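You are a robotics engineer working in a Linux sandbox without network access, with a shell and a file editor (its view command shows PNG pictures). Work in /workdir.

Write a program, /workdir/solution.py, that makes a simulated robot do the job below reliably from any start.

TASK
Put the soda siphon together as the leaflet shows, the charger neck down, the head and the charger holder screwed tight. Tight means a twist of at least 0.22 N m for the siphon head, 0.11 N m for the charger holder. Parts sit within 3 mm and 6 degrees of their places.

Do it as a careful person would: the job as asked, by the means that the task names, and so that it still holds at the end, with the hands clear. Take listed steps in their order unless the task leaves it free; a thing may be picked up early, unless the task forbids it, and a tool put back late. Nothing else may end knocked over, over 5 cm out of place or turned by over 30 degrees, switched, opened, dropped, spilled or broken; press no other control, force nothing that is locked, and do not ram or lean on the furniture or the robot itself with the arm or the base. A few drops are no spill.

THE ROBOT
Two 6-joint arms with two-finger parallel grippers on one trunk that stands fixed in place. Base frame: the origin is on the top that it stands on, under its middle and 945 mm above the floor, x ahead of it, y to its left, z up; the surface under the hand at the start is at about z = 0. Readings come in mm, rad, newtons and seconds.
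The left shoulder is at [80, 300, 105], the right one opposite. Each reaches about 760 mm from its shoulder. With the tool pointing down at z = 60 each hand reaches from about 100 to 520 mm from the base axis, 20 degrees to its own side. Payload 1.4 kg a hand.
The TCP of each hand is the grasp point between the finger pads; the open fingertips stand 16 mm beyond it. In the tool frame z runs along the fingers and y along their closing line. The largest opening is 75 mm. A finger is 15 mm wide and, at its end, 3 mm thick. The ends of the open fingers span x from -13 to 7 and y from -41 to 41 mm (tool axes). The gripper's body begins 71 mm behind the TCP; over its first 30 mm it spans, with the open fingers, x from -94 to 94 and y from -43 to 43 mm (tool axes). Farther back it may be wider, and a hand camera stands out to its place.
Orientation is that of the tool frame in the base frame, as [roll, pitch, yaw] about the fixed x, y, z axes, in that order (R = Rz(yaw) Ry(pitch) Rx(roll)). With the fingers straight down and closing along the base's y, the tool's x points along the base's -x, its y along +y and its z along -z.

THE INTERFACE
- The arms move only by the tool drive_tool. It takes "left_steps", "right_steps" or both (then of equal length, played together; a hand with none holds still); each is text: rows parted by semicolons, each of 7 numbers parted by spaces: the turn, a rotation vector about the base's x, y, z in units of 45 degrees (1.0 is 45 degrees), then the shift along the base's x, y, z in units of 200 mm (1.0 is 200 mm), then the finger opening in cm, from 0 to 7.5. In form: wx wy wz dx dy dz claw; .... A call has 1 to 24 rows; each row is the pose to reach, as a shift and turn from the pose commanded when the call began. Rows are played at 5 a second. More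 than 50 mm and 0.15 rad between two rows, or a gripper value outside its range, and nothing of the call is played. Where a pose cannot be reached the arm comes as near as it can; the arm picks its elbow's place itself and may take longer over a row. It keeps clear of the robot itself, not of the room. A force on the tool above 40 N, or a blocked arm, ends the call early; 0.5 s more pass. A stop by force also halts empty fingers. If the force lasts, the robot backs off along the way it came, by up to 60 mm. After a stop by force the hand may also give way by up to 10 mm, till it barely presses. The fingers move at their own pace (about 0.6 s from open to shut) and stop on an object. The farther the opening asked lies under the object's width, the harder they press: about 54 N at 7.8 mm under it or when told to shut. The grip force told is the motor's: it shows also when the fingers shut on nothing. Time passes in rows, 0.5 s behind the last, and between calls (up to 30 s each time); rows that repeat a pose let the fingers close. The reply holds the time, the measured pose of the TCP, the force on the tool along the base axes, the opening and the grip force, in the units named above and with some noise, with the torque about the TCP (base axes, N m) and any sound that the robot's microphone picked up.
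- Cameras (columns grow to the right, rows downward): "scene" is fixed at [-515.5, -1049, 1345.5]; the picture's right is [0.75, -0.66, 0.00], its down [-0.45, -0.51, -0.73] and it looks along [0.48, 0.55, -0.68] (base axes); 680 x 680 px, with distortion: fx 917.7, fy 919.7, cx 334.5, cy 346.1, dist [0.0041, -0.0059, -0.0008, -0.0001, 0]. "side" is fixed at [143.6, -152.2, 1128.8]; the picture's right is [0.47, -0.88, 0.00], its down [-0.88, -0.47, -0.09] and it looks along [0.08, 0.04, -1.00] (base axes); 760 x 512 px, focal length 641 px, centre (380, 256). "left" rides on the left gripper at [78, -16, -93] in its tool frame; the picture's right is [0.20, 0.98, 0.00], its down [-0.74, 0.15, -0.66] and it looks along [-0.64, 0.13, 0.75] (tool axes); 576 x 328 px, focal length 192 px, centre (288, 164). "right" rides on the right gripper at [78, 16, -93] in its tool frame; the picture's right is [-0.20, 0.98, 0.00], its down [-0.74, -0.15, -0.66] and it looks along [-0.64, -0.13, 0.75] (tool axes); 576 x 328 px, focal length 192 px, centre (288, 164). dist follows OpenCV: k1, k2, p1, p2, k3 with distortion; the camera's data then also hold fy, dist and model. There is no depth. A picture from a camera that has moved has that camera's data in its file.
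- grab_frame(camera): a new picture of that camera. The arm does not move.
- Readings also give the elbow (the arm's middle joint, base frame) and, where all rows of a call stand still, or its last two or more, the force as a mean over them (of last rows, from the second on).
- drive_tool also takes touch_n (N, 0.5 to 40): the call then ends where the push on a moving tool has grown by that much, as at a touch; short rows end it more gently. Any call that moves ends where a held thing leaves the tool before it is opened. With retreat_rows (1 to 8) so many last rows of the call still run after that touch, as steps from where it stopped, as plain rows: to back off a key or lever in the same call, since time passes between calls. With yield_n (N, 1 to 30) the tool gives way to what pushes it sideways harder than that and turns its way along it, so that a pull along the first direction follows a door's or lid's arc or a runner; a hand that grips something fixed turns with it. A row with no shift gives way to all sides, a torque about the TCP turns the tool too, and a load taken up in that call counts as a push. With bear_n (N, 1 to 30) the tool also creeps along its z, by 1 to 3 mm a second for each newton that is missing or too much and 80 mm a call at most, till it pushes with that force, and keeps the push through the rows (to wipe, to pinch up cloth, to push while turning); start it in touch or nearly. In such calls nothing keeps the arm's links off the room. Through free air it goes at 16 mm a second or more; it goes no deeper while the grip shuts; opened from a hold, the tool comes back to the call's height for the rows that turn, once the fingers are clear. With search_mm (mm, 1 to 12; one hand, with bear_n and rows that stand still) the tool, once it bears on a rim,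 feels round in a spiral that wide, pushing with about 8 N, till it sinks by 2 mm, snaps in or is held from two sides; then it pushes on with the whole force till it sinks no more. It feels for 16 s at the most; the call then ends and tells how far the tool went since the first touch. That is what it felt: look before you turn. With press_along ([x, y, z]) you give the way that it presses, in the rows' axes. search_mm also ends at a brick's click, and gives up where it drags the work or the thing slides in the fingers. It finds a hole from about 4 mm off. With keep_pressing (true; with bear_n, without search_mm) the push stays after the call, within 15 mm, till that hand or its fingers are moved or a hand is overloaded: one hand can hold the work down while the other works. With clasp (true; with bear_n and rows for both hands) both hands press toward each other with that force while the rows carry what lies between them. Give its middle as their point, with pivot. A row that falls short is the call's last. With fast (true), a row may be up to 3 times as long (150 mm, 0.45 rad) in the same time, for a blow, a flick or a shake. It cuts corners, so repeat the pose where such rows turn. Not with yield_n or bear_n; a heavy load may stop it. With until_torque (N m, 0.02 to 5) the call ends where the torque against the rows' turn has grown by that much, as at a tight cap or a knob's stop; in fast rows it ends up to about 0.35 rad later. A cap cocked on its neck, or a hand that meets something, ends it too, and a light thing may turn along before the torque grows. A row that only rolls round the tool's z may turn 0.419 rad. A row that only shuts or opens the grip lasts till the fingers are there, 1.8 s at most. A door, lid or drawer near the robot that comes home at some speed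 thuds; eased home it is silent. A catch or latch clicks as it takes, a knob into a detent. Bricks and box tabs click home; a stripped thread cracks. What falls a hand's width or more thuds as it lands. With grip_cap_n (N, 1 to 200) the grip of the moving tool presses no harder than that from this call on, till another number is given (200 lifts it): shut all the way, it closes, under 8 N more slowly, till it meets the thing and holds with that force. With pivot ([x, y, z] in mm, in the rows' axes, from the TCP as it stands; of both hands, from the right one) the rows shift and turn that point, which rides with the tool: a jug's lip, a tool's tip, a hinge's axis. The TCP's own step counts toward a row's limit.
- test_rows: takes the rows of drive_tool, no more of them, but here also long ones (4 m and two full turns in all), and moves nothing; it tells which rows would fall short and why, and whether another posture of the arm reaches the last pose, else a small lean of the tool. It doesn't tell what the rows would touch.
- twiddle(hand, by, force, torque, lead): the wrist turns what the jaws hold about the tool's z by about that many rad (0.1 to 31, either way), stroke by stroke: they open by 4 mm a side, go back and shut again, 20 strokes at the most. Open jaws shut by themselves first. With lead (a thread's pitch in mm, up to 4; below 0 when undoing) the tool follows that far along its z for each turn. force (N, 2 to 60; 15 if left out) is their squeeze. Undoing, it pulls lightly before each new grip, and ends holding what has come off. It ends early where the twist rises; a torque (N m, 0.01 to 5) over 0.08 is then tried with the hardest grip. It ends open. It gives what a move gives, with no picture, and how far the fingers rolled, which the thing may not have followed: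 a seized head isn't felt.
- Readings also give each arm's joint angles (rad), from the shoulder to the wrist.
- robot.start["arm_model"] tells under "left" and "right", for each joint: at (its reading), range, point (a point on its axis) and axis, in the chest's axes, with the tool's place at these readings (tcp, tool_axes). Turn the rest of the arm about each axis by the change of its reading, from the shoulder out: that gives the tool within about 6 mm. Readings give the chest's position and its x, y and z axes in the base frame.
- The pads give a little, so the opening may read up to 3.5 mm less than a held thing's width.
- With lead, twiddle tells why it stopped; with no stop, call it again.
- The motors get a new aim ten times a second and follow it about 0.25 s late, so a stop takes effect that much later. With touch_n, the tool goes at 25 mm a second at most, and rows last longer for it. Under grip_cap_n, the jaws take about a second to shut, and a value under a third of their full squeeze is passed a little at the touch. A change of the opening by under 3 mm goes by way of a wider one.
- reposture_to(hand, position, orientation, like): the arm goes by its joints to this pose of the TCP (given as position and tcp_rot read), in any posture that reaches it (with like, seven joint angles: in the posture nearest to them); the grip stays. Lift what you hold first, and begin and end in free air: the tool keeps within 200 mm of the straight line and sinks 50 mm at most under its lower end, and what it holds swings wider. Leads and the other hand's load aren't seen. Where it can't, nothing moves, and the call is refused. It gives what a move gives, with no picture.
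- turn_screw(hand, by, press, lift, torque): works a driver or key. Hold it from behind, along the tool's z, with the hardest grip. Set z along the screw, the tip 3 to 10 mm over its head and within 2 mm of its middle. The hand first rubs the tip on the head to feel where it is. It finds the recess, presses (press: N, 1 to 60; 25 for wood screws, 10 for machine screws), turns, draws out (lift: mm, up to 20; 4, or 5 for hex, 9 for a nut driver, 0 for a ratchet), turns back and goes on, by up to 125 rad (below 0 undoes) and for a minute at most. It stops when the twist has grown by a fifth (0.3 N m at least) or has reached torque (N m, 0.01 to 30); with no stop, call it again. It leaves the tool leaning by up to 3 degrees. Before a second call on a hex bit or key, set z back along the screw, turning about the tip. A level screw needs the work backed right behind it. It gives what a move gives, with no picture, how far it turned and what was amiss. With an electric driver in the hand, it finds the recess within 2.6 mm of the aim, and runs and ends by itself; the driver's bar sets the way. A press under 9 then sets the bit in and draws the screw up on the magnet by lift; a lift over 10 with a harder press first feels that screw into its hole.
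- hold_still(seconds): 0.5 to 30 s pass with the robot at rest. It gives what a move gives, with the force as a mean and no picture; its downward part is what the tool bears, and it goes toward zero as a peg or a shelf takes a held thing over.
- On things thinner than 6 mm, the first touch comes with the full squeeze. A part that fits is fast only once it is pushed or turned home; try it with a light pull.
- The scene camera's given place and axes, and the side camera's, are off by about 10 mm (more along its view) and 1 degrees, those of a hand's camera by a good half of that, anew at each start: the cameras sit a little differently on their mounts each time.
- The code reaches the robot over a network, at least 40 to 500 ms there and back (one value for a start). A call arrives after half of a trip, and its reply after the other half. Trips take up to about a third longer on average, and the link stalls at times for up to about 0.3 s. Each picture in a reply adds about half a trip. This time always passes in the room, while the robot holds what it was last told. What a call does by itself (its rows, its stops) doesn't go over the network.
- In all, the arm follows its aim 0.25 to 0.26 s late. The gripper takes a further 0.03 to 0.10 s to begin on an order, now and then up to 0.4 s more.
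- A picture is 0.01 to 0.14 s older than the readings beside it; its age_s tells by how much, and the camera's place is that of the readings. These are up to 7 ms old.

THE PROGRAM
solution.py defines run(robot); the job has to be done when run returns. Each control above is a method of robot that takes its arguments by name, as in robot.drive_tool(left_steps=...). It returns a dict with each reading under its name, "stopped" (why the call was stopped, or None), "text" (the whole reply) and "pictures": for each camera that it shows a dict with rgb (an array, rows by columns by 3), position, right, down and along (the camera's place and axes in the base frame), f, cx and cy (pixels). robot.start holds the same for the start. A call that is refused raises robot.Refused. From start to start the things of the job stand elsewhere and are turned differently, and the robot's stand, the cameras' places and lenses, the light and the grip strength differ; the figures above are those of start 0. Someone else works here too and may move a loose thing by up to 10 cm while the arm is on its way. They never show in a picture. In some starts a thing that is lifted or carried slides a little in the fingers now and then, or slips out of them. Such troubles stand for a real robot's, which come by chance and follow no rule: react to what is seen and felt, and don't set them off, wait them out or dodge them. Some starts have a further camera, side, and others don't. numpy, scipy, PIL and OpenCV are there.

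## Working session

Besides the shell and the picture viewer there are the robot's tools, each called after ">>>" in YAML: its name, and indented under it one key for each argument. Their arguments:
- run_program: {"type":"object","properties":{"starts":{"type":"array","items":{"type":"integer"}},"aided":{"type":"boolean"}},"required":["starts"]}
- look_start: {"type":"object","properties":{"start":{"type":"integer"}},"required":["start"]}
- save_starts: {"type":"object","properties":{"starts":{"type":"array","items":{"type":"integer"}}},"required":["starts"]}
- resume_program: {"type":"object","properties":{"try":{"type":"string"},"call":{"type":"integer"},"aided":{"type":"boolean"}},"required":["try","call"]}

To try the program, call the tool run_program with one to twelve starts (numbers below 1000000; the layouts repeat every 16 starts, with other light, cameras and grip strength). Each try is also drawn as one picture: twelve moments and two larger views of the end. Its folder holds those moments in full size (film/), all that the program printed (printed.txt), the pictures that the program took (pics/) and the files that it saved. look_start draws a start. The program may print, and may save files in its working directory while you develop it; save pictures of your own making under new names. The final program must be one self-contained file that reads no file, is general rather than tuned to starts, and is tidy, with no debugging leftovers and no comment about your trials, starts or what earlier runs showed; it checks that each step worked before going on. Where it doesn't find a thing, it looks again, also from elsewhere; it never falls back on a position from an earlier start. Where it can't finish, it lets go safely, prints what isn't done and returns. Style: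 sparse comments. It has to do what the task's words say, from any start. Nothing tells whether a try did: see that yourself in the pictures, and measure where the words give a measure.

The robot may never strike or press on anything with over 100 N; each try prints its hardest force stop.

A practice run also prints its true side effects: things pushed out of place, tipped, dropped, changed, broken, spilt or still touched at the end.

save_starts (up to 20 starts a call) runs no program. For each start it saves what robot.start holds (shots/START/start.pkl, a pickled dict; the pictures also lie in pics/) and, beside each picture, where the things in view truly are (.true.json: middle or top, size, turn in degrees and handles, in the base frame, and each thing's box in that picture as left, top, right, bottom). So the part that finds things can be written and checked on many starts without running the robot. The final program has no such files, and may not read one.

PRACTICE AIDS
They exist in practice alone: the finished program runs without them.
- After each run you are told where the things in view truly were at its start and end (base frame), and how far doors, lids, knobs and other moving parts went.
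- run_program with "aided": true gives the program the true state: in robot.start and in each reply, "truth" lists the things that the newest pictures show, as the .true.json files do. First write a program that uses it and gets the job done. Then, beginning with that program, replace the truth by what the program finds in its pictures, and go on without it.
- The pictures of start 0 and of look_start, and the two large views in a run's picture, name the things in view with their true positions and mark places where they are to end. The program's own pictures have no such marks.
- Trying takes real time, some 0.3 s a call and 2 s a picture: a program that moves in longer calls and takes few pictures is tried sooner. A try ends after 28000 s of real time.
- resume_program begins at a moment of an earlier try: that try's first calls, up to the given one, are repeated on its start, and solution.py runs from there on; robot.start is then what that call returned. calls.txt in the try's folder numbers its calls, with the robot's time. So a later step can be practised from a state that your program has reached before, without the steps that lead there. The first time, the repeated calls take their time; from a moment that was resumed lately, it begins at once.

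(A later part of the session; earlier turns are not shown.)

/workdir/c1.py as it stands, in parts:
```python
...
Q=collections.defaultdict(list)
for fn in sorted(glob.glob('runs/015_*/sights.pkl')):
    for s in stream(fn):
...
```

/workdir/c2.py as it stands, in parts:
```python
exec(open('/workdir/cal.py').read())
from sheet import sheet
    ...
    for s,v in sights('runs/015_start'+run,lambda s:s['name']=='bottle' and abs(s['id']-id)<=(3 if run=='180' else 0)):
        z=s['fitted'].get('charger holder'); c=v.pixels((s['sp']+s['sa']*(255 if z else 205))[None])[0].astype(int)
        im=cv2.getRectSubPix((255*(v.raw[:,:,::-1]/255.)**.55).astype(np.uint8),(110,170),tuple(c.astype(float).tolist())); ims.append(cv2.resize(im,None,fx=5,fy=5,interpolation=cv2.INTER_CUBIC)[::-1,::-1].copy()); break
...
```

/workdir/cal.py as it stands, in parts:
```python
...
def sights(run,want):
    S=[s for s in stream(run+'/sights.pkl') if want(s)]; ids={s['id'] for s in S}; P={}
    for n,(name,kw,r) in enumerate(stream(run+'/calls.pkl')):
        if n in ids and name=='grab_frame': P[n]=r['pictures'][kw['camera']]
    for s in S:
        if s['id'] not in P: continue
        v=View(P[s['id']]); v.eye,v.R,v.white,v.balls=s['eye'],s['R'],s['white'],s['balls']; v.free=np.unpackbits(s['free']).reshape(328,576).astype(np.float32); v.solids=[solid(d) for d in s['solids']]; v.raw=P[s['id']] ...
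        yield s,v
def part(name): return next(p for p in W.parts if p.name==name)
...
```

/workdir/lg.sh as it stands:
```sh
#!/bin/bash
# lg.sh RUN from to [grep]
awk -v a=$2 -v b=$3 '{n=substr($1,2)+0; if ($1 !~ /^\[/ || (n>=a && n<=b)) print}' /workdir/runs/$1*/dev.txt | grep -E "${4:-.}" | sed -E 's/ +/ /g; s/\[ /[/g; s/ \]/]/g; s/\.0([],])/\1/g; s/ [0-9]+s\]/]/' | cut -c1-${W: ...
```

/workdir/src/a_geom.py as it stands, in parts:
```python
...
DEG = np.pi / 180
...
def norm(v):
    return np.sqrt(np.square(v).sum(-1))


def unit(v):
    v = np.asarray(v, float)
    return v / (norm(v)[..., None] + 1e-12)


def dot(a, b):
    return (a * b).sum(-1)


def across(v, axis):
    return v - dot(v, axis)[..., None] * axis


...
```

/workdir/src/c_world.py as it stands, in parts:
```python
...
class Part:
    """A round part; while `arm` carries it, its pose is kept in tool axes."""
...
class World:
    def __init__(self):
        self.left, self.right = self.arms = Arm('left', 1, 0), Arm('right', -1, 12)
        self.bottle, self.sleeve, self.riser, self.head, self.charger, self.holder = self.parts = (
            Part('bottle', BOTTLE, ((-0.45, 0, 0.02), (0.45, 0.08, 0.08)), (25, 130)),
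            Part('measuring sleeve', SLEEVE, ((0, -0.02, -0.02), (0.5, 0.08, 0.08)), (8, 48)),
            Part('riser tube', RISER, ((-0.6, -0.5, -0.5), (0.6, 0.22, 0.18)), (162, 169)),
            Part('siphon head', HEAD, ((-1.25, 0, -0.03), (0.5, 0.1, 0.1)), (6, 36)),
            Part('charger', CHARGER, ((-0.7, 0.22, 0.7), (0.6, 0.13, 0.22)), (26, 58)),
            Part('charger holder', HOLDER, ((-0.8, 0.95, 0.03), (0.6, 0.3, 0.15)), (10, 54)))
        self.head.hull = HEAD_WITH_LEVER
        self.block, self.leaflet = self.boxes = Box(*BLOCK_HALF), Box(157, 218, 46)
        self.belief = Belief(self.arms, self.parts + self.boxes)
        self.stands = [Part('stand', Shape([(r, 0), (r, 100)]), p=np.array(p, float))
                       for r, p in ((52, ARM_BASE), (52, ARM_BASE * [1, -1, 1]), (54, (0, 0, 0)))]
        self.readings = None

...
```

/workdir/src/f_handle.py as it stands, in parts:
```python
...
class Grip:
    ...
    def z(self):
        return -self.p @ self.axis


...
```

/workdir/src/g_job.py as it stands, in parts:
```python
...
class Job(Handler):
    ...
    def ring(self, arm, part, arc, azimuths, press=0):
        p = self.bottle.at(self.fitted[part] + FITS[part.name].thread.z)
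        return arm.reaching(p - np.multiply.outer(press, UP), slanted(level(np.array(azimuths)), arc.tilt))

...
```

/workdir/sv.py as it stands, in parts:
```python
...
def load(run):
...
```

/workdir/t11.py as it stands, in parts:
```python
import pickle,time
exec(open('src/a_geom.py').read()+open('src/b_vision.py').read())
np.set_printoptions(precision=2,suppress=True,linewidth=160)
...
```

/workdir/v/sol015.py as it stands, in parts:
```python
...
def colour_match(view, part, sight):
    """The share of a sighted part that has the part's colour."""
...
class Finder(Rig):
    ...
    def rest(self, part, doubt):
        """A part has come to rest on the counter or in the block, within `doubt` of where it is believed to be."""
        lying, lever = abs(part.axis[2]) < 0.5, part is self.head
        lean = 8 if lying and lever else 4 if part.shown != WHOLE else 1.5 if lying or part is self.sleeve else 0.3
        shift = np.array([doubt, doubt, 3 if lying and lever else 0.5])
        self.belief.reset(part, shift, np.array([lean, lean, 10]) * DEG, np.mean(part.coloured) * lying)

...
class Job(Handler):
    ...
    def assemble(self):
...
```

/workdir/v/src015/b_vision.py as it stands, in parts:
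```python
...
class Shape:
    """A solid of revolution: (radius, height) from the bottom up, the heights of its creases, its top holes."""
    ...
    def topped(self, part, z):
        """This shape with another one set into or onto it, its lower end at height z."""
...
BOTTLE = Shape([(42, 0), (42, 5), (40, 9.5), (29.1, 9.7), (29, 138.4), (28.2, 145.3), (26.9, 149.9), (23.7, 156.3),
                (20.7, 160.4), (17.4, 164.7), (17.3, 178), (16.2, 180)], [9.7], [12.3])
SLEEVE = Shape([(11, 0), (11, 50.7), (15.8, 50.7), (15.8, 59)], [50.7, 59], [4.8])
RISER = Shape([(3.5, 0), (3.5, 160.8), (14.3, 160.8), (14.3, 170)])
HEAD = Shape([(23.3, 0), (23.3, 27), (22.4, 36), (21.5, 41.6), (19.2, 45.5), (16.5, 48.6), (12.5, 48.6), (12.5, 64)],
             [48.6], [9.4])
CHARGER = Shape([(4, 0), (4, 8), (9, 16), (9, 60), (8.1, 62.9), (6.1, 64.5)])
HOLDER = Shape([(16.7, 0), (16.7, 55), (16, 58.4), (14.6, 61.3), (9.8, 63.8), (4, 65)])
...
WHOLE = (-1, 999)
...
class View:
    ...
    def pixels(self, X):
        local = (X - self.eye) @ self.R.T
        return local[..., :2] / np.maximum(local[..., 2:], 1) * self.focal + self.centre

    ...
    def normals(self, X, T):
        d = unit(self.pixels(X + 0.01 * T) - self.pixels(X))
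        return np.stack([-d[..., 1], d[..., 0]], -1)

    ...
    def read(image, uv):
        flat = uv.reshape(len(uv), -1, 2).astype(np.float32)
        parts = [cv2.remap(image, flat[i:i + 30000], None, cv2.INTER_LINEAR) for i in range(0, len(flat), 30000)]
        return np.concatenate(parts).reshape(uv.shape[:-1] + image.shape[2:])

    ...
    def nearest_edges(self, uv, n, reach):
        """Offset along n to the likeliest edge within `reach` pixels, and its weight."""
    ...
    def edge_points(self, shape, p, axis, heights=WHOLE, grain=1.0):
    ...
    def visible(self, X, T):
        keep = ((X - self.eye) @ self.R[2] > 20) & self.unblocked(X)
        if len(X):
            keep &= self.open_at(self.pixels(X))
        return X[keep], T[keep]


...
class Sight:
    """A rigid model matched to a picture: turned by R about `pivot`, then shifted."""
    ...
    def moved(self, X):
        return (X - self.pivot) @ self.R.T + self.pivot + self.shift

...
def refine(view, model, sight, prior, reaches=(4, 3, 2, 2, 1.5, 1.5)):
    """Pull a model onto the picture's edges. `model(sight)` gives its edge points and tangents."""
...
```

View /workdir/v/a.png

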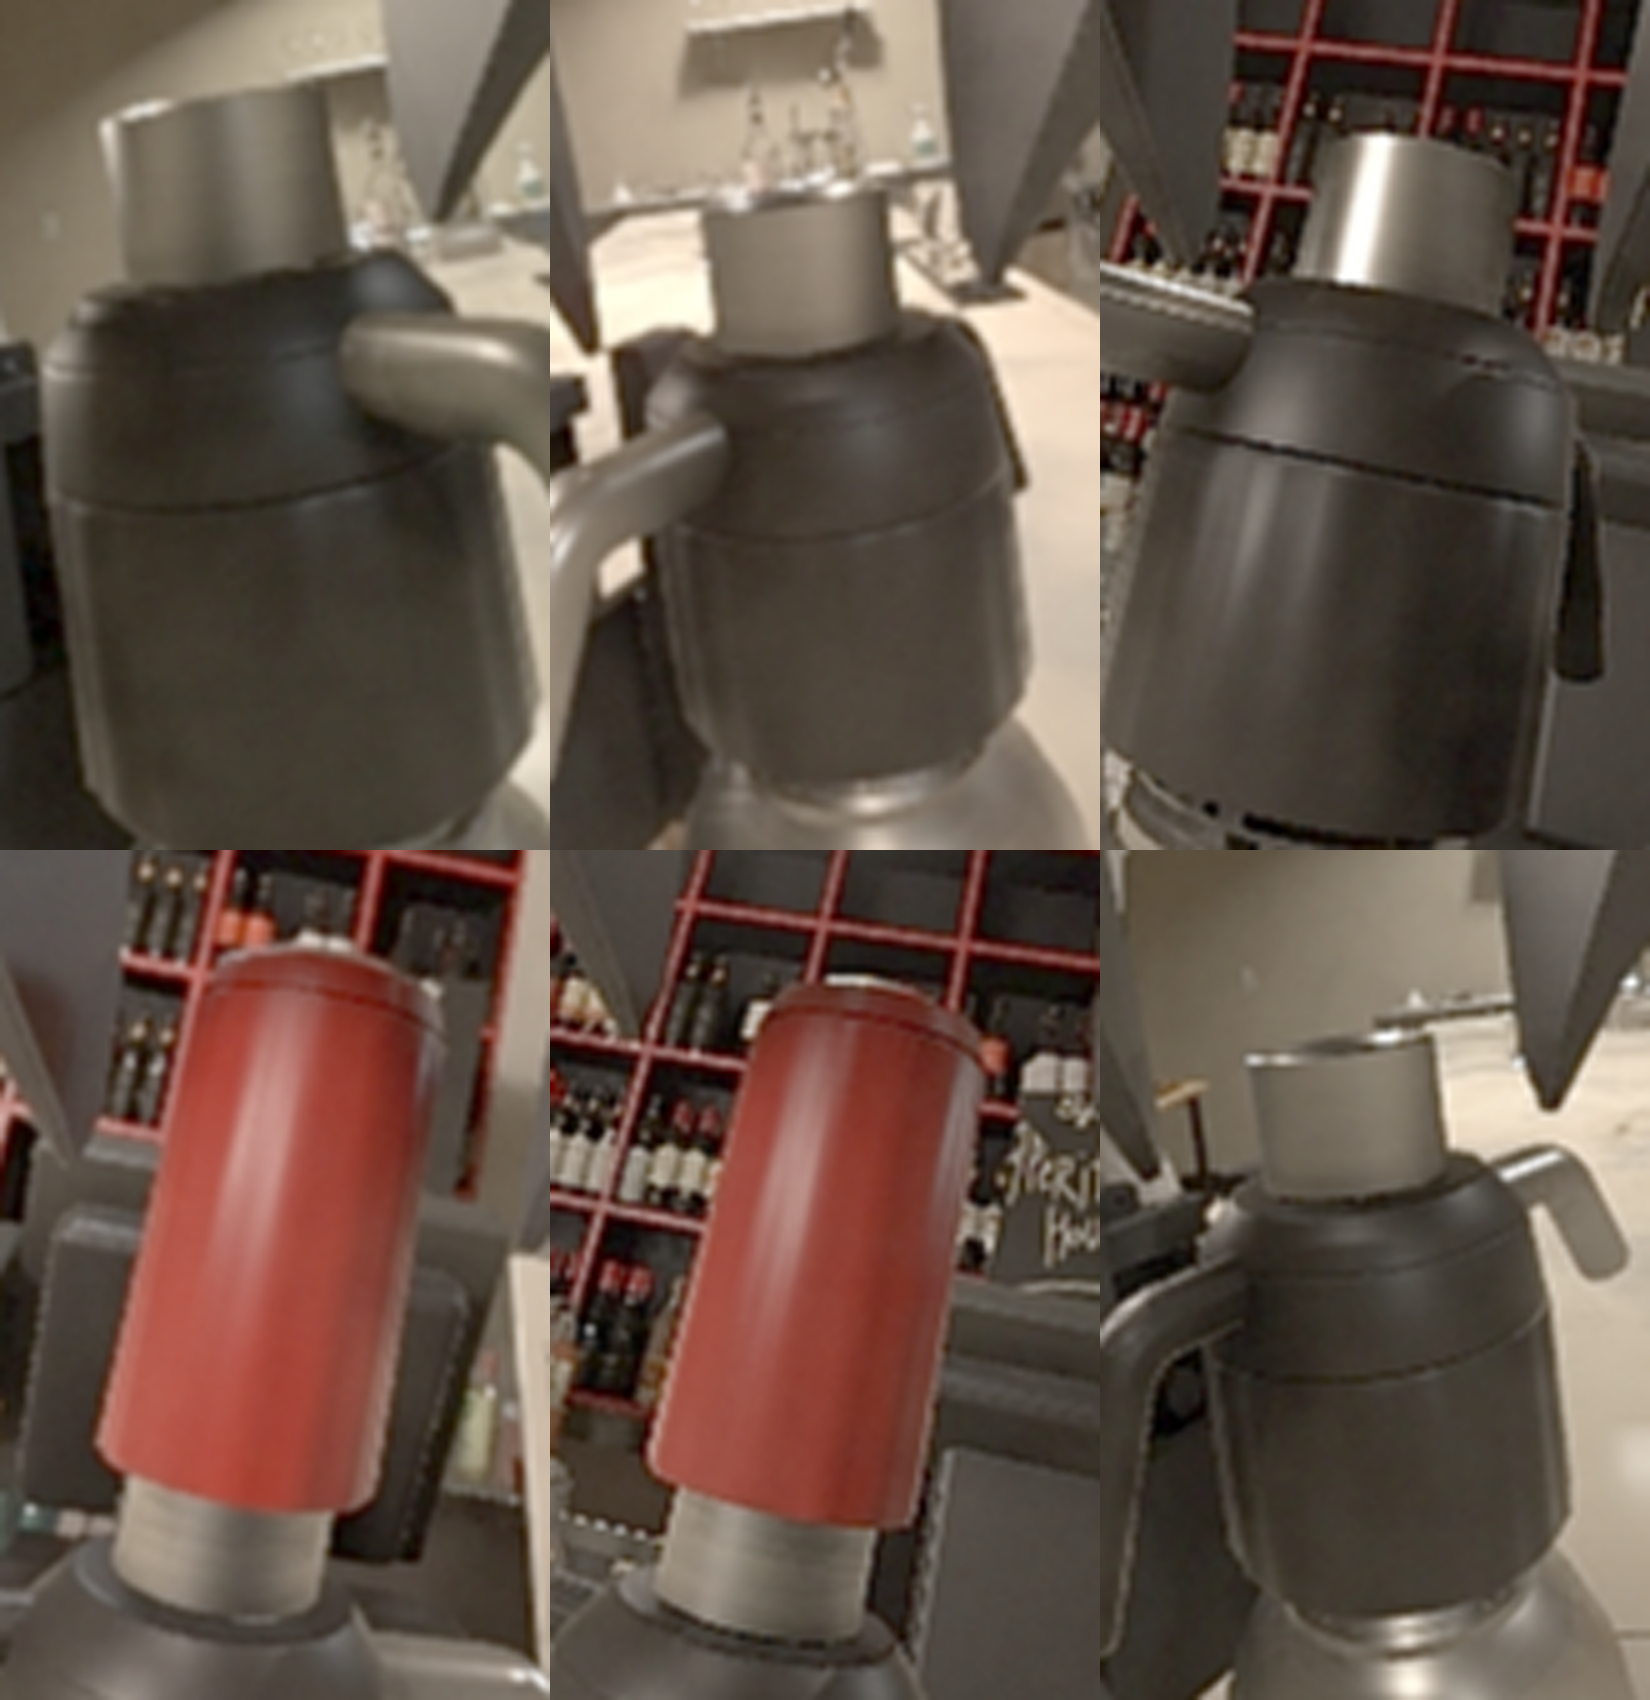

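```bash
cd /workdir && cat > c3.py <<'E'
exec(open('/workdir/cal.py').read())
import time
which=sys.argv[1]; rng=np.random.default_rng(0)
NAME={'head':'siphon head','holder':'charger holder','charger':'charger','sleeve':'measuring sleeve'}[which]
D=[]
for fn in sorted(glob.glob('runs/015_*/sights.pkl')):
    def want(s):
        own=s['name']==NAME; st=s['name']=='bottle' and NAME in s['fitted'] and which in('head','holder') and (which=='holder' or len(s['fitted'])<5)
        d=norm(s['sp']+s['sa']*(30+(s['fitted'][NAME] if st else 0))-s['eye'])
        return (own or st) and s['q']>.42 and s['n']>30 and d<(215 if own else 170) and s['shown']==WHOLE and rng.uniform()<(.5 if own else .3)
    for s,v in sights(fn[:-11],want):
        p=s['sp']+s['sa']*(s['fitted'][NAME] if s['name']=='bottle' else 0)
        if s['name']=='bottle': v.solids=v.solids+[Part('b',BOTTLE,p=s['sp'])]
        if len(v.visible(*v.edge_points(part(NAME).shape,p,s['sa']))[0])>50: D.append([v,p,s['sa']])
D=[D[i] for i in rng.permutation(len(D))[:70]]; print(len(D),flush=True)
if which=='head':
    x=np.array([23.3,28,22.6,21.6,41,19.3,44.6,16.5,47,12.5,9.4]); mk=lambda x:Shape([(x[0],0),(x[0],x[1]),(x[2],x[1]+.01),(x[3],x[4]),(x[5],x[6]),(x[7],x[8]),(x[9],x[8]),(x[9],64)],[x[1],x[8]],[x[10]])
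if which=='holder':
    x=np.array([16.7,56.5,16.2,59,14.6,61.3,9.8,63.8,4,65]); mk=lambda x:Shape([(x[0],0),(x[0],x[1]),(x[2],x[3]),(x[4],x[5]),(x[6],x[7]),(x[8],x[9])],[x[1]])
if which=='charger':
    x=np.array([4,8,9,16,60,8.1,62.9,6.1,7.5,12.5]); mk=lambda x:Shape([(x[0],0),(x[0],x[1]),(x[8],x[9]),(x[2],x[3]),(x[2],x[4]),(x[5],x[6]),(x[7],64.5)])
if which=='sleeve':
    x=np.array([11,11,50.7,15.8,15.8,4.8]); mk=lambda x:Shape([(x[0],0),(x[1],x[2]),(x[3],x[2]),(x[4],59)],[x[2],59],[x[5]])
prior=np.diag([3.**-2]*3+[(3*DEG)**-2]*3)
def ev(sh,upd=False,reaches=(1.5,1.5)):
    Q=[]
    for d in D:
        v,p,a=d; s=refine(v,lambda s:v.edge_points(sh,s.moved(p),s.R@a),Sight(p+30*a),prior,reaches); Q.append(s.quality)
        if upd: d[1],d[2]=s.moved(p),s.R@a
    return np.mean(Q),np.percentile(Q,10)
print('old',ev(part(NAME).shape,True,(3,2,1.5,1.5)))
for step in (.8,.5,.3,.2):
    ev(mk(x),True,(3,2,1.5)); best=ev(mk(x))
    for i in range(len(x)):
        for sg in (1,-1):
            won=False
            while 1:
                y=x.copy(); y[i]+=sg*step; e=ev(mk(y))
                if e[0]>best[0]+.0004: x,best,won=y,e,True
                else: break
            if won: break
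    print(step,best,x,flush=True)
E
cat v/rp.txt | grep "^015"; (OMP_NUM_THREADS=1 timeout 560 python3 c3.py head > v/c3h.txt 2>&1 &) ; OMP_NUM_THREADS=1 timeout 560 python3 c3.py holder; sleep 5; cat v/c3h.txt
```

```text
015_start178 done 449
015_start177 done 513
015_start179 done 478
015_start181 done 464
015_start180 done 513
015_start183 done 219
70
old (np.float64(0.7512753855569321), np.float64(0.6369045090736354))
0.8 (np.float64(0.7150367875493233), np.float64(0.5917943956329951)) [16.7 56.5 15.4 59.  14.6 61.3  9.8 63.8  4.  64.2]
0.5 (np.float64(0.716121265669388), np.float64(0.5922414953071626)) [16.7 56.5 15.4 59.  14.6 61.3  9.8 63.8  4.  64.2]
0.3 (np.float64(0.7190107838849785), np.float64(0.5931803617674106)) [16.7 56.5 15.7 59.  14.3 61.3  9.8 63.8  4.  64.2]
0.2 (np.float64(0.7217079171925059), np.float64(0.596178042349536)) [16.7 56.5 15.5 59.2 14.3 61.3  9.8 63.8  4.  64.6]
70
old (np.float64(0.5697868076291047), np.float64(0.5044272589558011))
0.8 (np.float64(0.5736184302618436), np.float64(0.47371825245127763)) [23.3 29.6 23.4 21.6 41.  18.5 44.6 17.3 47.  12.5  9.4]
0.5 (np.float64(0.589490120089811), np.float64(0.48439024702005645)) [23.3 29.6 23.4 21.6 41.  18.5 45.1 17.3 47.  12.5  9.4]
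```

```bash
cd /workdir && sleep 60; cat v/c3h.txt; cat v/rp.txt | grep "^015"; ps aux | grep -E "rp.py|c3.py" | grep -v grep | cut -c60-200
```

```text
70
old (np.float64(0.5697868076291047), np.float64(0.5044272589558011))
0.8 (np.float64(0.5736184302618436), np.float64(0.47371825245127763)) [23.3 29.6 23.4 21.6 41.  18.5 44.6 17.3 47.  12.5  9.4]
0.5 (np.float64(0.589490120089811), np.float64(0.48439024702005645)) [23.3 29.6 23.4 21.6 41.  18.5 45.1 17.3 47.  12.5  9.4]
0.3 (np.float64(0.5995015798122738), np.float64(0.4881877102629331)) [23.3 29.6 23.1 21.9 40.7 18.5 44.8 17.3 47.  12.5  9.4]
015_start178 done 449
015_start177 done 513
015_start179 done 478
015_start181 done 464
015_start180 done 513
015_start183 done 219
015_start182 done 604
015_start184 done 508
 0:00 xargs -P2 -n1 python3 rp.py /workdir/v/sol015.py
 0:00 timeout 560 python3 c3.py head
```

```bash
cd /workdir && cat v/c3h.txt | tail -1; python3 - <<'E'
s=open('/workdir/c3.py').read(); s=s[:s.index("print('old'")]+'''
def table(sh):
    print('all',ev(sh,True,(3,2,1.5,1.5))); import collections; B=collections.defaultdict(list)
    for v,p,a in D:
        X,T=v.visible(*v.edge_points(sh,p,a)); uv=v.pixels(X); n=v.normals(X,T); o,w=v.nearest_edges(uv,n,1.5); z=(X-p)@a; rad=across(X-p,a); ring=np.abs(T@a)<.01
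        g=np.where(ring[:,None],dot(v.pixels(X+a*.1)-uv,n)[:,None],dot(v.pixels(X+unit(rad)*.1)-uv,n)[:,None])[:,0]*10
        for i in range(len(X)): B[('ring',round(z[i],1),round(norm(rad[i]),1)) if ring[i] else ('side',int(z[i]//5*5),0)].append((w[i]*np.exp(-(o[i]/.7)**2),w[i]*g[i]*o[i],w[i]*g[i]**2,w[i]))
    for k in sorted(B): b=np.array(B[k]); print('  ',*k,'n %.1f'%(len(b)/len(D)),'q %.2f'%b[:,0].mean(),'w %.2f'%b[:,3].mean(),'off %.2f'%(b[:,1].sum()/b[:,2].sum()))
exec(sys.argv[2])
'''
open('/workdir/c4.py','w').write(s)
E
OMP_NUM_THREADS=1 python3 c4.py head "P=[(23.3,0),(23.3,29.6),(21.9,40.7),(18.5,44.8),(17.3,47),(12.5,47),(12.5,64)]; table(Shape(P,[29.6,47,64],[9.4])); print(ev(Shape(P,[47],[9.4]),True,(3,2,1.5,1.5)), ev(Shape(P,[],[9.4]),True,(3,2,1.5,1.5)))"
```

```text
0.3 (np.float64(0.5995015798122738), np.float64(0.4881877102629331)) [23.3 29.6 23.1 21.9 40.7 18.5 44.8 17.3 47.  12.5  9.4]
70
all (np.float64(0.556386020287221), np.float64(0.4563116768652856))
   ring -0.0 23.3 n 26.4 q 0.66 w 0.87 off -0.02
   ring 29.6 23.3 n 32.2 q 0.55 w 0.82 off -0.03
   ring 40.7 21.9 n 5.9 q 0.69 w 0.95 off 0.01
   ring 47.0 12.5 n 16.3 q 0.45 w 0.81 off 0.10
   ring 47.0 17.3 n 37.0 q 0.47 w 0.83 off -0.03
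   ring 64.0 9.4 n 14.3 q 0.45 w 0.84 off 0.06
   ring 64.0 12.5 n 27.3 q 0.39 w 0.76 off 0.12
   side 0 0 n 4.4 q 0.67 w 0.89 off 0.03
   side 5 0 n 4.7 q 0.74 w 0.92 off 0.06
   side 10 0 n 5.0 q 0.73 w 0.94 off 0.10
   side 15 0 n 4.3 q 0.74 w 0.92 off 0.08
   side 20 0 n 4.9 q 0.73 w 0.93 off 0.07
   side 25 0 n 4.7 q 0.62 w 0.90 off -0.04
   side 30 0 n 5.4 q 0.59 w 0.88 off -0.10
   side 35 0 n 6.2 q 0.67 w 0.93 off -0.00
   side 40 0 n 6.0 q 0.52 w 0.93 off 0.10
   side 45 0 n 5.0 q 0.58 w 0.91 off 0.03
   side 50 0 n 4.1 q 0.68 w 0.94 off -0.01
   side 55 0 n 3.6 q 0.68 w 0.93 off -0.05
   side 60 0 n 3.0 q 0.70 w 0.95 off -0.07
(np.float64(0.5966051721261273), np.float64(0.4704261446367491)) (np.float64(0.6431563585331627), np.float64(0.5363419066245173))
```

```bash
cd /workdir && OMP_NUM_THREADS=1 python3 c4.py head "
for P,c in [([(23.3,0),(23.3,29.6),(21.9,40.7),(18.5,44.8),(17.3,46.9),(12.5,47),(12.5,64)],[47]),([(23.3,0),(23.3,29.6),(21.9,40.7),(17,46.9),(12.5,47),(12.5,64)],[47]),([(23.3,0),(23.3,28),(22.7,35),(21.7,40.7),(19.3,44.3),(16.8,46.9),(12.5,47),(12.5,64)],[47])]:
    print(ev(Shape(P,c,[9.4]),True,(3,2,1.5,1.5)))
table(Shape(P,c,[9.4]))"; OMP_NUM_THREADS=1 python3 c4.py charger "table(CHARGER)";  OMP_NUM_THREADS=1 python3 c4.py sleeve "table(SLEEVE)"
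```

```text
70
(np.float64(0.6155797443579051), np.float64(0.4931277414317111))
(np.float64(0.6231958566238305), np.float64(0.49363355042215945))
(np.float64(0.619061895860596), np.float64(0.49698365097687197))
all (np.float64(0.6214605835169766), np.float64(0.49710594004939257))
   ring 0.0 23.3 n 28.5 q 0.64 w 0.85 off -0.01
   ring 28.0 23.3 n 1.1 q 0.64 w 0.94 off -2.92
   ring 35.0 22.7 n 0.7 q 0.68 w 0.94 off -0.54
   ring 40.7 21.7 n 4.2 q 0.68 w 0.96 off 0.16
   ring 44.3 19.3 n 2.0 q 0.51 w 0.96 off -0.28
   ring 46.9 16.8 n 7.2 q 0.52 w 0.87 off -0.01
   ring 47.0 12.5 n 17.0 q 0.65 w 0.86 off -0.02
   ring 64.0 9.4 n 13.5 q 0.42 w 0.82 off 0.03
   ring 64.0 12.5 n 15.9 q 0.46 w 0.82 off 0.06
   side 0 0 n 4.7 q 0.66 w 0.89 off 0.04
   side 5 0 n 5.1 q 0.72 w 0.91 off 0.08
   side 10 0 n 5.1 q 0.73 w 0.94 off 0.08
   side 15 0 n 4.8 q 0.74 w 0.91 off 0.09
   side 20 0 n 5.1 q 0.72 w 0.93 off 0.07
   side 25 0 n 5.3 q 0.64 w 0.91 off -0.04
   side 30 0 n 5.6 q 0.61 w 0.90 off -0.10
   side 35 0 n 6.3 q 0.65 w 0.93 off 0.04
   side 40 0 n 6.9 q 0.53 w 0.93 off -0.01
   side 45 0 n 4.2 q 0.57 w 0.87 off -0.03
   side 50 0 n 3.6 q 0.72 w 0.93 off -0.01
   side 55 0 n 3.1 q 0.74 w 0.95 off -0.08
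   side 60 0 n 2.5 q 0.75 w 0.94 off -0.03
28
all (np.float64(0.6423649545137163), np.float64(0.5198706618240476))
   ring 0.0 4.0 n 7.1 q 0.48 w 0.70 off 0.00
   ring 16.0 9.0 n 2.1 q 0.67 w 0.98 off 0.11
   ring 60.0 9.0 n 0.1 q 0.71 w 0.98 off -1.09
   ring 62.9 8.1 n 0.1 q 0.62 w 0.87 off -0.43
   ring 64.5 6.1 n 7.0 q 0.64 w 0.85 off -0.00
   side 0 0 n 5.4 q 0.50 w 0.79 off 0.04
   side 5 0 n 7.1 q 0.51 w 0.69 off 0.08
   side 10 0 n 5.5 q 0.52 w 0.70 off 0.06
   side 15 0 n 6.6 q 0.69 w 0.97 off -0.02
   side 20 0 n 6.9 q 0.74 w 0.97 off -0.11
   side 25 0 n 5.9 q 0.76 w 0.95 off -0.06
   side 30 0 n 5.5 q 0.84 w 0.98 off -0.04
   side 35 0 n 2.4 q 0.80 w 0.92 off -0.02
   side 40 0 n 0.4 q 0.80 w 0.99 off 0.13
   side 45 0 n 0.4 q 0.97 w 0.99 off -0.02
   side 50 0 n 0.4 q 0.80 w 0.99 off 0.03
   side 55 0 n 0.4 q 0.88 w 0.99 off -0.07
   side 60 0 n 0.7 q 0.59 w 0.79 off 0.32
51
all (np.float64(0.6486903159736904), np.float64(0.567510338161217))
   ring 0.0 11.0 n 13.3 q 0.77 w 0.88 off 0.02
   ring 50.7 11.0 n 0.2 q 0.29 w 0.83 off -0.12
   ring 50.7 15.8 n 17.3 q 0.76 w 0.93 off -0.05
   ring 59.0 4.8 n 13.2 q 0.31 w 0.82 off 0.13
   ring 59.0 15.8 n 35.7 q 0.65 w 0.90 off 0.11
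   side 0 0 n 4.2 q 0.60 w 0.82 off -0.12
   side 5 0 n 4.3 q 0.57 w 0.80 off -0.19
   side 10 0 n 4.6 q 0.57 w 0.84 off -0.15
   side 15 0 n 4.8 q 0.64 w 0.86 off -0.14
   side 20 0 n 4.9 q 0.72 w 0.89 off -0.11
   side 25 0 n 4.9 q 0.73 w 0.88 off -0.02
   side 30 0 n 4.7 q 0.74 w 0.88 off 0.03
   side 35 0 n 5.4 q 0.68 w 0.86 off 0.00
   side 40 0 n 4.7 q 0.62 w 0.83 off 0.02
   side 45 0 n 1.7 q 0.63 w 0.83 off 0.12
   side 50 0 n 1.8 q 0.67 w 0.87 off -0.01
   side 55 0 n 1.3 q 0.73 w 0.91 off -0.03
```

```bash
cd /workdir && python3 - <<'E'
s=open('src/b_vision.py').read()
a=s.index('HEAD = Shape'); b=s.index('CHARGER = Shape')
open('src/b_vision.py','w').write(s[:a]+'HEAD = Shape([(23.3, 0), (23.3, 29.6), (21.9, 40.7), (17, 46.9), (12.5, 47), (12.5, 64)], [47], [9.4])\n'+s[b:])
E
cat > c5.py <<'E'
exec(open('/workdir/cal.py').read())
rng=np.random.default_rng(0); prior=np.diag([3.**-2]*3+[(3*DEG)**-2]*3); H,K='siphon head','charger holder'
def case(title,want,mk,zs):
    R=[]
    for fn in sorted(glob.glob('runs/015_*/sights.pkl')):
        L=list(sights(fn[:-11],lambda s:s['q']>.4 and s['n']>70 and want(s))); row=[]
        for i in rng.permutation(len(L))[:8]:
            s,v=L[i]; p,a=s['sp'],s['sa']
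            if s['name']!='bottle': p=p-a*s['z']; v.solids=[x for x in v.solids if getattr(x,'name','') not in('bottle','charger')]
            row.append([refine(v,lambda g:v.edge_points(sh,g.moved(p),g.R@a),Sight(p+190*a),prior,(3,2,1.5,1.5)).quality for sh in map(mk,zs)])
        if row: R.append(np.mean(row,0)); print('  ',fn[14:17],len(row),zs[R[-1].argmax()],end=';')
    print('\n',title,zs,np.mean(R,0)*100,flush=True)
head=cache(lambda z:BOTTLE.topped(HEAD,z)); hold=cache(lambda z:head(170.3).topped(HOLDER,z))
far=lambda s:s['eye'][2]>150
case('head home',lambda s:s['name']=='bottle' and len(s['fitted'])in(3,4) and s['fitted'].get(H)==171 and far(s),head,np.arange(168.5,172.6,.5))
case('head rest',lambda s:s['name']=='bottle' and len(s['fitted'])==3 and s['fitted'].get(H)==177 and far(s),head,np.arange(174.5,178.6,.5))
case('holder home',lambda s:s['name']=='bottle' and s['fitted'].get(K)==225 and far(s),hold,np.arange(223,228.1,.5))
case('holder rest',lambda s:s['name']=='bottle' and s['fitted'].get(K)==229.5 and far(s),hold,np.arange(228,233.1,.5))
E
OMP_NUM_THREADS=1 python3 c5.py
```

```text
   177 8 172.0;   178 8 172.0;   179 8 172.5;   180 8 172.0;   181 8 172.0;   182 8 172.0;   184 8 172.5;   185 8 171.5;
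 head home [168.5 169.  169.5 170.  170.5 171.  171.5 172.  172.5] [58.17 59.29 60.94 64.92 66.83 68.32 69.89 71.02 70.67]
   177 4 178.0;   178 4 177.5;   179 4 177.0;   180 3 176.5;   181 3 176.5;   182 8 178.0;   184 8 177.5;   185 4 177.5;
 head rest [174.5 175.  175.5 176.  176.5 177.  177.5 178.  178.5] [50.67 52.27 55.17 55.87 58.16 58.45 59.91 58.75 56.62]
   185 1 228.0;
 holder home [223.  223.5 224.  224.5 225.  225.5 226.  226.5 227.  227.5 228. ] [55.04 54.44 50.19 56.47 54.19 52.11 53.11 49.5  57.4  58.71 63.02]
   178 3 230.5;   179 3 230.5;   180 4 230.0;   181 3 229.0;   182 8 233.0;   184 4 229.5;   185 3 232.0;
 holder rest [228.  228.5 229.  229.5 230.  230.5 231.  231.5 232.  232.5 233. ] [56.99 59.93 63.71 65.42 64.96 63.81 61.42 60.04 60.26 57.37 57.18]
```

```bash
cd /workdir && cat > c6.py <<'E'
exec(open('/workdir/cal.py').read())
rng=np.random.default_rng(0); prior=np.diag([3.**-2]*3+[(3*DEG)**-2]*3); H,K='siphon head','charger holder'; D=[]
for fn in sorted(glob.glob('runs/015_*/sights.pkl')):
    L=list(sights(fn[:-11],lambda s:s['name']=='bottle' and s['q']>.4 and s['n']>70 and s['fitted'].get(H,171)==171 and K not in s['fitted'] and rng.uniform()<.4 and norm(s['sp']+160*s['sa']-s['eye'])<260))
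    for i in rng.permutation(len(L))[:12]: s,v=L[i]; D.append([v,s['sp'],s['sa'],min(len(s['fitted']),3)])
print(len(D),np.bincount([d[3] for d in D]))
def mk(x):
    b=Shape([(42,0),(42,5),(40,9.5),(x[0],9.7),(x[0],x[1]),(28.2,x[2]),(26.9,x[3]),(23.7,x[4]),(20.7,x[5]),(x[6],x[7]),(x[6],178),(x[8],180)],[9.7],[12.3])
    s=b.topped(SLEEVE,x[9]); r=s.topped(RISER,x[10]); return [b,s,r,r.topped(HEAD,x[11])]
x=np.array([29.05,138.4,145.3,149.9,156.3,160.4,17.35,164.7,16.2,130.3,29,172])
def ev(S,upd=False,reaches=(1.5,1.5)):
    Q=[]
    for d in D:
        v,p,a,k=d; s=refine(v,lambda s:v.edge_points(S[k],s.moved(p),s.R@a),Sight(p+160*a),prior,reaches); Q.append(s.quality)
        if upd: d[1],d[2]=s.moved(p),s.R@a
    Q=np.array(Q); K=np.array([d[3] for d in D]); return np.array([Q.mean()]+[Q[K==k].mean() for k in range(4)])*100
for dz in (0,-.5,-1,-1.5):
    y=x.copy(); y[[1,2,3,4,5,7,11]]+=dz; print(dz,ev(mk(y),True,(3,2,1.5,1.5)),flush=True)
import collections; S=mk(x); ev(S,True,(3,2,1.5,1.5))
for kk in ((0,1,2),(3,)):
    B=collections.defaultdict(list); print(kk)
    for v,p,a,k in D:
        if k not in kk: continue
        X,T=v.visible(*v.edge_points(S[k],p,a)); uv=v.pixels(X); n=v.normals(X,T); o,w=v.nearest_edges(uv,n,1.5); z=(X-p)@a; rad=across(X-p,a); ring=np.abs(T@a)<.01
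        g=np.where(ring[:,None],dot(v.pixels(X+a*.1)-uv,n)[:,None],dot(v.pixels(X+unit(rad)*.1)-uv,n)[:,None])[:,0]*10
        for i in range(len(X)): B[('ring',round(z[i],1),round(norm(rad[i]),1)) if ring[i] else ('side',int(z[i]//5*5 if z[i]>130 else z[i]//30*30),0)].append((w[i]*np.exp(-(o[i]/.7)**2),w[i]*g[i]*o[i],w[i]*g[i]**2,w[i]))
    for k in sorted(B): b=np.array(B[k]); print('  ',*k,'n %d'%len(b),'q %.2f'%b[:,0].mean(),'w %.2f'%b[:,3].mean(),'off %.2f'%(b[:,1].sum()/b[:,2].sum()))
E
OMP_NUM_THREADS=1 python3 c6.py
```

```text
109 [31 27 10 41]
0 [71.92 76.06 73.   61.89 70.54]
-0.5 [71.48 75.05 71.95 61.32 70.96]
-1 [70.62 73.57 70.09 60.82 71.12]
-1.5 [69.42 71.08 68.53 60.6  70.91]
(0, 1, 2)
   ring 0.0 42.0 n 262 q 0.97 w 1.00 off 0.05
   ring 5.0 42.0 n 200 q 0.55 w 0.99 off -2.82
   ring 9.5 40.0 n 129 q 0.87 w 0.98 off 0.11
   ring 9.7 29.0 n 227 q 0.43 w 0.88 off 1.84
   ring 138.4 29.0 n 80 q 0.82 w 0.93 off 0.41
   ring 145.3 28.2 n 132 q 0.83 w 0.95 off -0.20
   ring 149.9 26.9 n 171 q 0.81 w 0.94 off 0.06
   ring 156.3 23.7 n 137 q 0.80 w 0.93 off 0.00
   ring 160.4 20.7 n 9 q 0.74 w 0.96 off 0.24
   ring 178.0 17.3 n 203 q 0.67 w 0.90 off -0.50
   ring 180.0 12.3 n 508 q 0.72 w 0.89 off -0.00
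   ring 180.0 16.2 n 323 q 0.71 w 0.94 off 0.11
   ring 181.0 15.8 n 581 q 0.75 w 0.96 off -0.06
   ring 189.3 4.8 n 75 q 0.59 w 0.89 off -0.08
   ring 189.3 15.8 n 959 q 0.62 w 0.93 off 0.06
   ring 189.8 14.3 n 103 q 0.42 w 0.73 off -0.14
   ring 199.0 14.3 n 30 q 0.72 w 0.98 off -0.13
   side 0 0 n 240 q 0.83 w 0.99 off 0.21
   side 30 0 n 492 q 0.78 w 0.90 off 0.05
   side 60 0 n 637 q 0.78 w 0.86 off -0.01
   side 90 0 n 828 q 0.78 w 0.87 off 0.01
   side 120 0 n 313 q 0.83 w 0.91 off -0.02
   side 130 0 n 201 q 0.85 w 0.93 off -0.03
   side 135 0 n 148 q 0.83 w 0.95 off 0.03
   side 140 0 n 235 q 0.83 w 0.95 off 0.07
   side 145 0 n 210 q 0.77 w 0.94 off 0.12
   side 150 0 n 253 q 0.79 w 0.94 off 0.08
   side 155 0 n 220 q 0.66 w 0.92 off 0.16
   side 160 0 n 157 q 0.61 w 0.91 off -0.27
   side 165 0 n 252 q 0.61 w 0.87 off 0.03
   side 170 0 n 213 q 0.70 w 0.94 off -0.03
   side 175 0 n 237 q 0.73 w 0.95 off -0.02
   side 180 0 n 78 q 0.78 w 0.93 off 0.04
   side 185 0 n 139 q 0.76 w 0.94 off -0.02
   side 190 0 n 16 q 0.47 w 0.99 off 0.10
   side 195 0 n 6 q 0.36 w 0.99 off -0.03
(3,)
   ring 0.0 42.0 n 31 q 0.95 w 1.00 off -0.09
   ring 5.0 42.0 n 26 q 0.82 w 1.00 off -1.26
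   ring 9.5 40.0 n 14 q 0.83 w 0.98 off 0.82
   ring 9.7 29.0 n 48 q 0.38 w 0.71 off 0.72
   ring 138.4 29.0 n 11 q 0.83 w 0.96 off 2.32
   ring 145.3 28.2 n 15 q 0.83 w 0.96 off 0.97
   ring 149.9 26.9 n 25 q 0.75 w 0.97 off 0.64
   ring 156.3 23.7 n 21 q 0.77 w 0.98 off 0.53
   ring 172.0 23.3 n 291 q 0.69 w 0.94 off -0.12
   ring 201.6 23.3 n 25 q 0.66 w 0.97 off -2.22
   ring 212.7 21.9 n 181 q 0.71 w 0.96 off -0.16
   ring 218.9 17.0 n 218 q 0.61 w 0.91 off -0.16
   ring 219.0 12.5 n 493 q 0.71 w 0.88 off 0.03
   ring 236.0 9.4 n 247 q 0.45 w 0.85 off -0.17
   ring 236.0 12.5 n 257 q 0.60 w 0.93 off -0.00
   side 0 0 n 32 q 0.83 w 1.00 off 0.40
   side 30 0 n 39 q 0.75 w 0.85 off 0.11
   side 60 0 n 50 q 0.65 w 0.72 off -0.00
   side 90 0 n 86 q 0.62 w 0.79 off 0.28
   side 120 0 n 36 q 0.71 w 0.91 off 0.26
   side 130 0 n 12 q 0.69 w 0.88 off 0.17
   side 135 0 n 12 q 0.73 w 0.89 off 0.25
   side 140 0 n 32 q 0.77 w 0.96 off 0.29
   side 145 0 n 18 q 0.72 w 0.97 off 0.41
   side 150 0 n 54 q 0.80 w 0.98 off 0.28
   side 155 0 n 32 q 0.59 w 0.94 off 0.48
   side 160 0 n 24 q 0.71 w 0.94 off -0.26
   side 170 0 n 34 q 0.86 w 0.99 off -0.07
   side 175 0 n 35 q 0.89 w 0.97 off 0.05
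   side 180 0 n 73 q 0.87 w 0.98 off 0.06
   side 185 0 n 45 q 0.87 w 0.99 off 0.05
   side 190 0 n 84 q 0.78 w 0.96 off 0.08
   side 195 0 n 103 q 0.61 w 0.93 off 0.04
   side 200 0 n 102 q 0.61 w 0.90 off -0.08
   side 205 0 n 113 q 0.72 w 0.92 off 0.02
   side 210 0 n 161 q 0.67 w 0.96 off -0.01
   side 215 0 n 126 q 0.65 w 0.90 off -0.21
   side 220 0 n 158 q 0.71 w 0.91 off 0.10
   side 225 0 n 117 q 0.74 w 0.95 off 0.06
   side 230 0 n 119 q 0.71 w 0.96 off -0.02
```

```bash
cd /workdir && python3 - <<'E'
s=open('src/b_vision.py').read()
a=s.index('HEAD = Shape'); b=s.index('CHARGER = Shape')
open('src/b_vision.py','w').write(s[:a]+'HEAD = Shape([(23.1, 0), (23.1, 29.4), (21.7, 40.4), (16.9, 46.5), (12.4, 46.6), (12.4, 63.5)], [46.6], [9.3])\n'+s[b:])
E
sed -i 's/head(170.3)/head(171.5)/; s/np.arange(168.5,172.6,.5)/np.arange(170,173.6,.5)/; s/np.arange(174.5,178.6,.5)/np.arange(175.5,179.6,.5)/' c5.py; OMP_NUM_THREADS=1 python3 c5.py; grep ^015 v/rp.txt | wc -l
```

```text
   177 8 172.5;   178 8 172.5;   179 8 173.0;   180 8 172.0;   181 8 172.0;   182 8 172.0;   184 8 173.0;   185 8 172.5;
 head home [170.  170.5 171.  171.5 172.  172.5 173.  173.5] [62.56 65.7  68.21 69.56 71.05 71.32 70.79 69.74]
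   177 4 178.0;   178 4 178.0;   179 4 178.0;   180 3 177.0;   181 3 177.0;   182 8 178.5;   184 8 177.5;   185 4 176.5;
 head rest [175.5 176.  176.5 177.  177.5 178.  178.5 179.  179.5] [52.67 55.57 57.85 58.58 58.3  59.01 56.57 55.71 54.84]
   185 1 228.0;
 holder home [223.  223.5 224.  224.5 225.  225.5 226.  226.5 227.  227.5 228. ] [55.04 55.02 55.61 54.51 55.38 54.46 53.46 54.35 53.55 55.55 59.81]
   178 3 230.5;   179 3 230.5;   180 4 230.5;   181 3 230.0;   182 8 230.0;   184 4 230.5;   185 3 232.0;
 holder rest [228.  228.5 229.  229.5 230.  230.5 231.  231.5 232.  232.5 233. ] [56.5  60.92 61.96 63.42 65.44 67.04 64.54 60.98 59.4  58.76 58.2 ]
10
```

```bash
cd /workdir && ./lg.sh 015_start185 28 60 | grep -vE "^\[28\] see" | head -50; cat > rp2.py <<'E'
# replay and print the scans of a stretch:  rp2.py SOLUTION RUN from to
import sys,pickle,os
sol,run_,A,B=sys.argv[1:5]; src=open(sol).read(); D=f'/workdir/runs/{run_}'; os.makedirs(D+'/rp',exist_ok=True); f=open(D+'/calls.pkl','rb'); os.chdir(D+'/rp'); exec(src)
class Rob:
    class Refused(Exception): pass
    def __init__(s): s.start=pickle.load(f)[2]; s.n=0
    def __getattr__(s,name):
        def call(**kw):
            n,k,rep=pickle.load(f); s.n+=1
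            if s.n>int(B): sys.exit()
            assert n==name and set(k)==set(kw),(s.n,n,name)
            return rep
        return call
r=Rob(); w=Job(r); scan0=scan
def scan(view,part,*a,**k):
    S=scan0(view,part,*a,**k)
    if r.n>=int(A):
        for s in S: print(r.n,part.name,'merit %.2f q %.2f n %d col %.2f'%(s.merit,s.quality,s.count,colour_match(view,part,s)),s.rest[0],s.rest[1],'reach %.0f'%s.reach,flush=True)
    return S
w.assemble()
E
OMP_NUM_THREADS=1 python3 rp2.py /workdir/v/sol015.py 015_start185 29 48
```

```text
[28] drive r 21 d [23.4 -6.5 76.5] w144 P [279.7 -330.8 297.7] F [-0.8 1.2 -1.4] Tz 0.0 -0.01 g 75.3 0.1 
[28] << find ()
[28] >> mount sleeve t=75
[28] >> pick left sleeve 57/35 az-37 t=75
[28] >> approach left sleeve 57/35 az-37 t=75
[29] drive l 12 d [-154.7 -200.1 -185.7] w37 P [125.1 129. 113.8] F [1.1 0.3 1.7] Tz -0.07 -0.01 g 60.3 0.1 
[30] see l sleeve False q0.18 n131 sh [-1.3 8.1 5.3] rot [-0.2 -0.2 0.] est [144.5 111.9 29.3] [0.3 -0.1] true [148, 131, 30] 0
[30] see l sleeve True q0.65 n126 sh [5.5 15.8 1.4] rot [-0.5 -0.9 0.] est [149.1 124.9 29.4] [0.2 0.4] true [148, 131, 30] 0
[31] drive l 6 d [18.9 5.1 -39.5] w1 P [143.6 135.5 76.6] F [-0.3 0.5 -0.5] Tz 0.02 0.0 g 60.3 0.1 
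[32] see l sleeve False q0.36 n164 sh [-3.8 -5.1 11.5] rot [0.3 0.4 -0.] est [149.1 124.9 29.4] [0.2 0.4] true [158, 179, 30] 0
[32] see l sleeve False q0.35 n164 sh [-4. -4.9 11.6] rot [0.3 0.5 -0.] est [149.1 124.9 29.4] [0.2 0.4] true [158, 179, 30] 0
[33] see l sleeve False q0.25 n161 sh [-2.8 -6.5 6.9] rot [0.7 1.4 -0.] est [149.1 124.9 29.4] [0.2 0.4] true [158, 179, 30] 0
[33] see l sleeve False q0.35 n162 sh [-4. -5.9 12.1] rot [0.2 0.8 -0.] est [149.1 124.9 29.4] [0.2 0.4] true [158, 179, 30] 0
[33] TROUBLE approach the measuring sleeve is not where it was
[34] drive l 3 d [-15.7 12.1 46.8] w0 P [129.6 148.1 118.6] F [0.9 0.6 -1.] Tz -0.07 -0.01 g 60.3 0.1 
[35] drive l 10 d [148.6 184.3 174.8] w39 P [276.6 330.8 292.8] F [-0.9 -1.6 -2.] Tz 0.04 0.02 g 75.1 0.0 
[35] >> locate sleeve t=107
[36] drive l 15 d [-38.4 -112.6 -8.9] w100 P [239.7 219.6 286.1] F [0.6 0.6 1.] Tz -0.02 0.01 g 75.1 0.1 
[37] drive l 14 d [-46.4 -121.2 -109.1] w92 P [192.3 99. 178.7] F [0. 0.4 1.] Tz 0.02 -0.03 g 75.1 0.1 
[39] drive l 13 d [13.8 123.5 -32.2] w83 P [208.7 220.1 147.4] F [-1. -0.1 -1.] Tz 0.05 0.02 g 75.1 0.0 
[41] drive l 18 d [71.2 109.9 150.5] w117 P [277.3 331. 296.2] F [0.4 -0.1 2.2] Tz 0.05 0.0 g 75.1 0.1 
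[41] << find (sleeve)
[42] drive r 15 d [-166.9 373. -142.5] w70 P [112.3 40.6 157.7] F [-0.8 -3.2 -1.9] Tz 0.01 0.0 g 75.3 0.1 
[44] drive r 17 d [-17.2 94.1 21.] w95 P [96.7 136.4 179.5] F [-1. -2.9 -1.3] Tz -0.01 0.0 g 75.3 0.0 
[46] drive r 16 d [186.3 -461.8 124.4] w78 P [282. -324.9 302.1] F [-0.5 1.2 -1.6] Tz -0.02 0.01 g 75.3 0.0 
[46] << find (sleeve)
[47] drive l 13 d [40.1 -17.2 -63.6] w83 P [318.2 313.5 234.2] F [0.5 0.2 0.8] Tz 0.01 0.03 g 75.1 0.1 
[49] drive l 19 d [-49.6 -175.5 -2.2] w128 P [268.5 138.1 229.] F [1.1 0. 1.1] Tz 0.04 -0.01 g 75.1 0.0 
[51] drive l 7 d [-190.8 -147.9 20.8] w45 P [77.3 -5.7 249.6] F [0.2 1.3 -1.7] Tz 0.0 -0.01 g 75.1 0.0 
[53] drive l 23 d [110.8 39.6 -12.] w152 P [188.5 28.7 238.2] F [-0.9 0.6 -1.4] Tz 0.03 -0.03 g 75.1 0.0 
[55] drive l 8 d [57. 2.1 9.5] w54 P [244.2 33.1 251.1] F [-0.4 -0.1 0.1] Tz -0.04 0.02 g 75.1 0.1 
[57] drive l 9 d [9.3 294.9 -28.3] w53 P [256.2 326.9 221.5] F [0. -0.6 -2.1] Tz 0.0 0.01 g 75.1 0.0 
[59] drive l 22 d [23.5 3.7 75.6] w144 P [278.1 330.8 296.] F [0.6 -0.7 -2.1] Tz 0.0 0.01 g 75.1 0.1 
[60] drive r 13 d [39.1 20.3 -66.2] w83 P [321.3 -303.6 239.1] F [-0.9 -0.9 -1.8] Tz 0.01 0.04 g 75.3 0.1 
measuring sleeve: the measuring sleeve is not where it was
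38 measuring sleeve merit 0.25 q 0.33 n 35 col 0.80 [ 91.6 320.2  11. ] [0.  1.  0.1] reach 395
38 measuring sleeve merit 0.15 q 0.17 n 68 col 0.87 [200.6 153.1  59. ] [-0. -0. -1.] reach 273
38 measuring sleeve merit 0.22 q 0.29 n 35 col 0.71 [365.9  95.5  11. ] [-0.5 -0.9  0.1] reach 315
38 measuring sleeve merit 0.31 q 0.38 n 55 col 0.86 [200.3 153.5   0. ] [0. 0. 1.] reach 276
40 measuring sleeve merit 0.22 q 0.29 n 38 col 0.96 [383.   72.5  11. ] [0.7 0.7 0.1] reach 361
40 measuring sleeve merit 0.26 q 0.41 n 20 col 0.91 [374.1  83.2  11. ] [0.7 0.7 0.1] reach 350
40 measuring sleeve merit 0.54 q 0.62 n 76 col 0.99 [158.9 180.7   0. ] [0. 0. 1.] reach 252
40 measuring sleeve merit 0.22 q 0.33 n 25 col 0.97 [407.  116.2  11. ] [-0.7 -0.7  0.1] reach 351
43 measuring sleeve merit 0.25 q 0.30 n 61 col 0.66 [284.2  72.9  11. ] [-0.9 -0.5  0.1] reach 322
43 measuring sleeve merit 0.31 q 0.47 n 24 col 0.93 [197.  230.1  11. ] [-0.7  0.7  0.1] reach 388
43 measuring sleeve merit 0.22 q 0.26 n 69 col 0.57 [243.3  47.3  59. ] [-0. -0. -1.] reach 296
43 measuring sleeve merit 0.20 q 0.35 n 16 col 0.96 [370.8  81.8  59. ] [-0. -0. -1.] reach 398
45 measuring sleeve merit 0.12 q 0.27 n 81 col 0.25 [ 79.  214.5  59. ] [-0. -0. -1.] reach 274
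45 measuring sleeve merit 0.26 q 0.39 n 24 col 0.98 [ 12.1 232.3  11. ] [0.  1.  0.1] reach 309
45 measuring sleeve merit 0.13 q 0.18 n 29 col 0.50 [ 35.  -81.9  59. ] [-0. -0. -1.] reach 367
45 measuring sleeve merit 0.40 q 0.47 n 70 col 0.98 [ 13.  260.6  11. ] [-0.  -1.   0.1] reach 302
48 measuring sleeve merit 0.03 q 0.05 n 20 col 1.00 [ 40.8 436.3  11. ] [-0.5 -0.9  0.1] reach 452
48 measuring sleeve merit 0.24 q 0.33 n 32 col 0.93 [161.1 278.3  59. ] [-0. -0. -1.] reach 310
48 measuring sleeve merit 0.21 q 0.24 n 76 col 0.53 [288.9 321.2   0. ] [0. 0. 1.] reach 291
48 measuring sleeve merit 0.17 q 0.19 n 74 col 0.63 [289.5 318.2   0. ] [0. 0. 1.] reach 289
```

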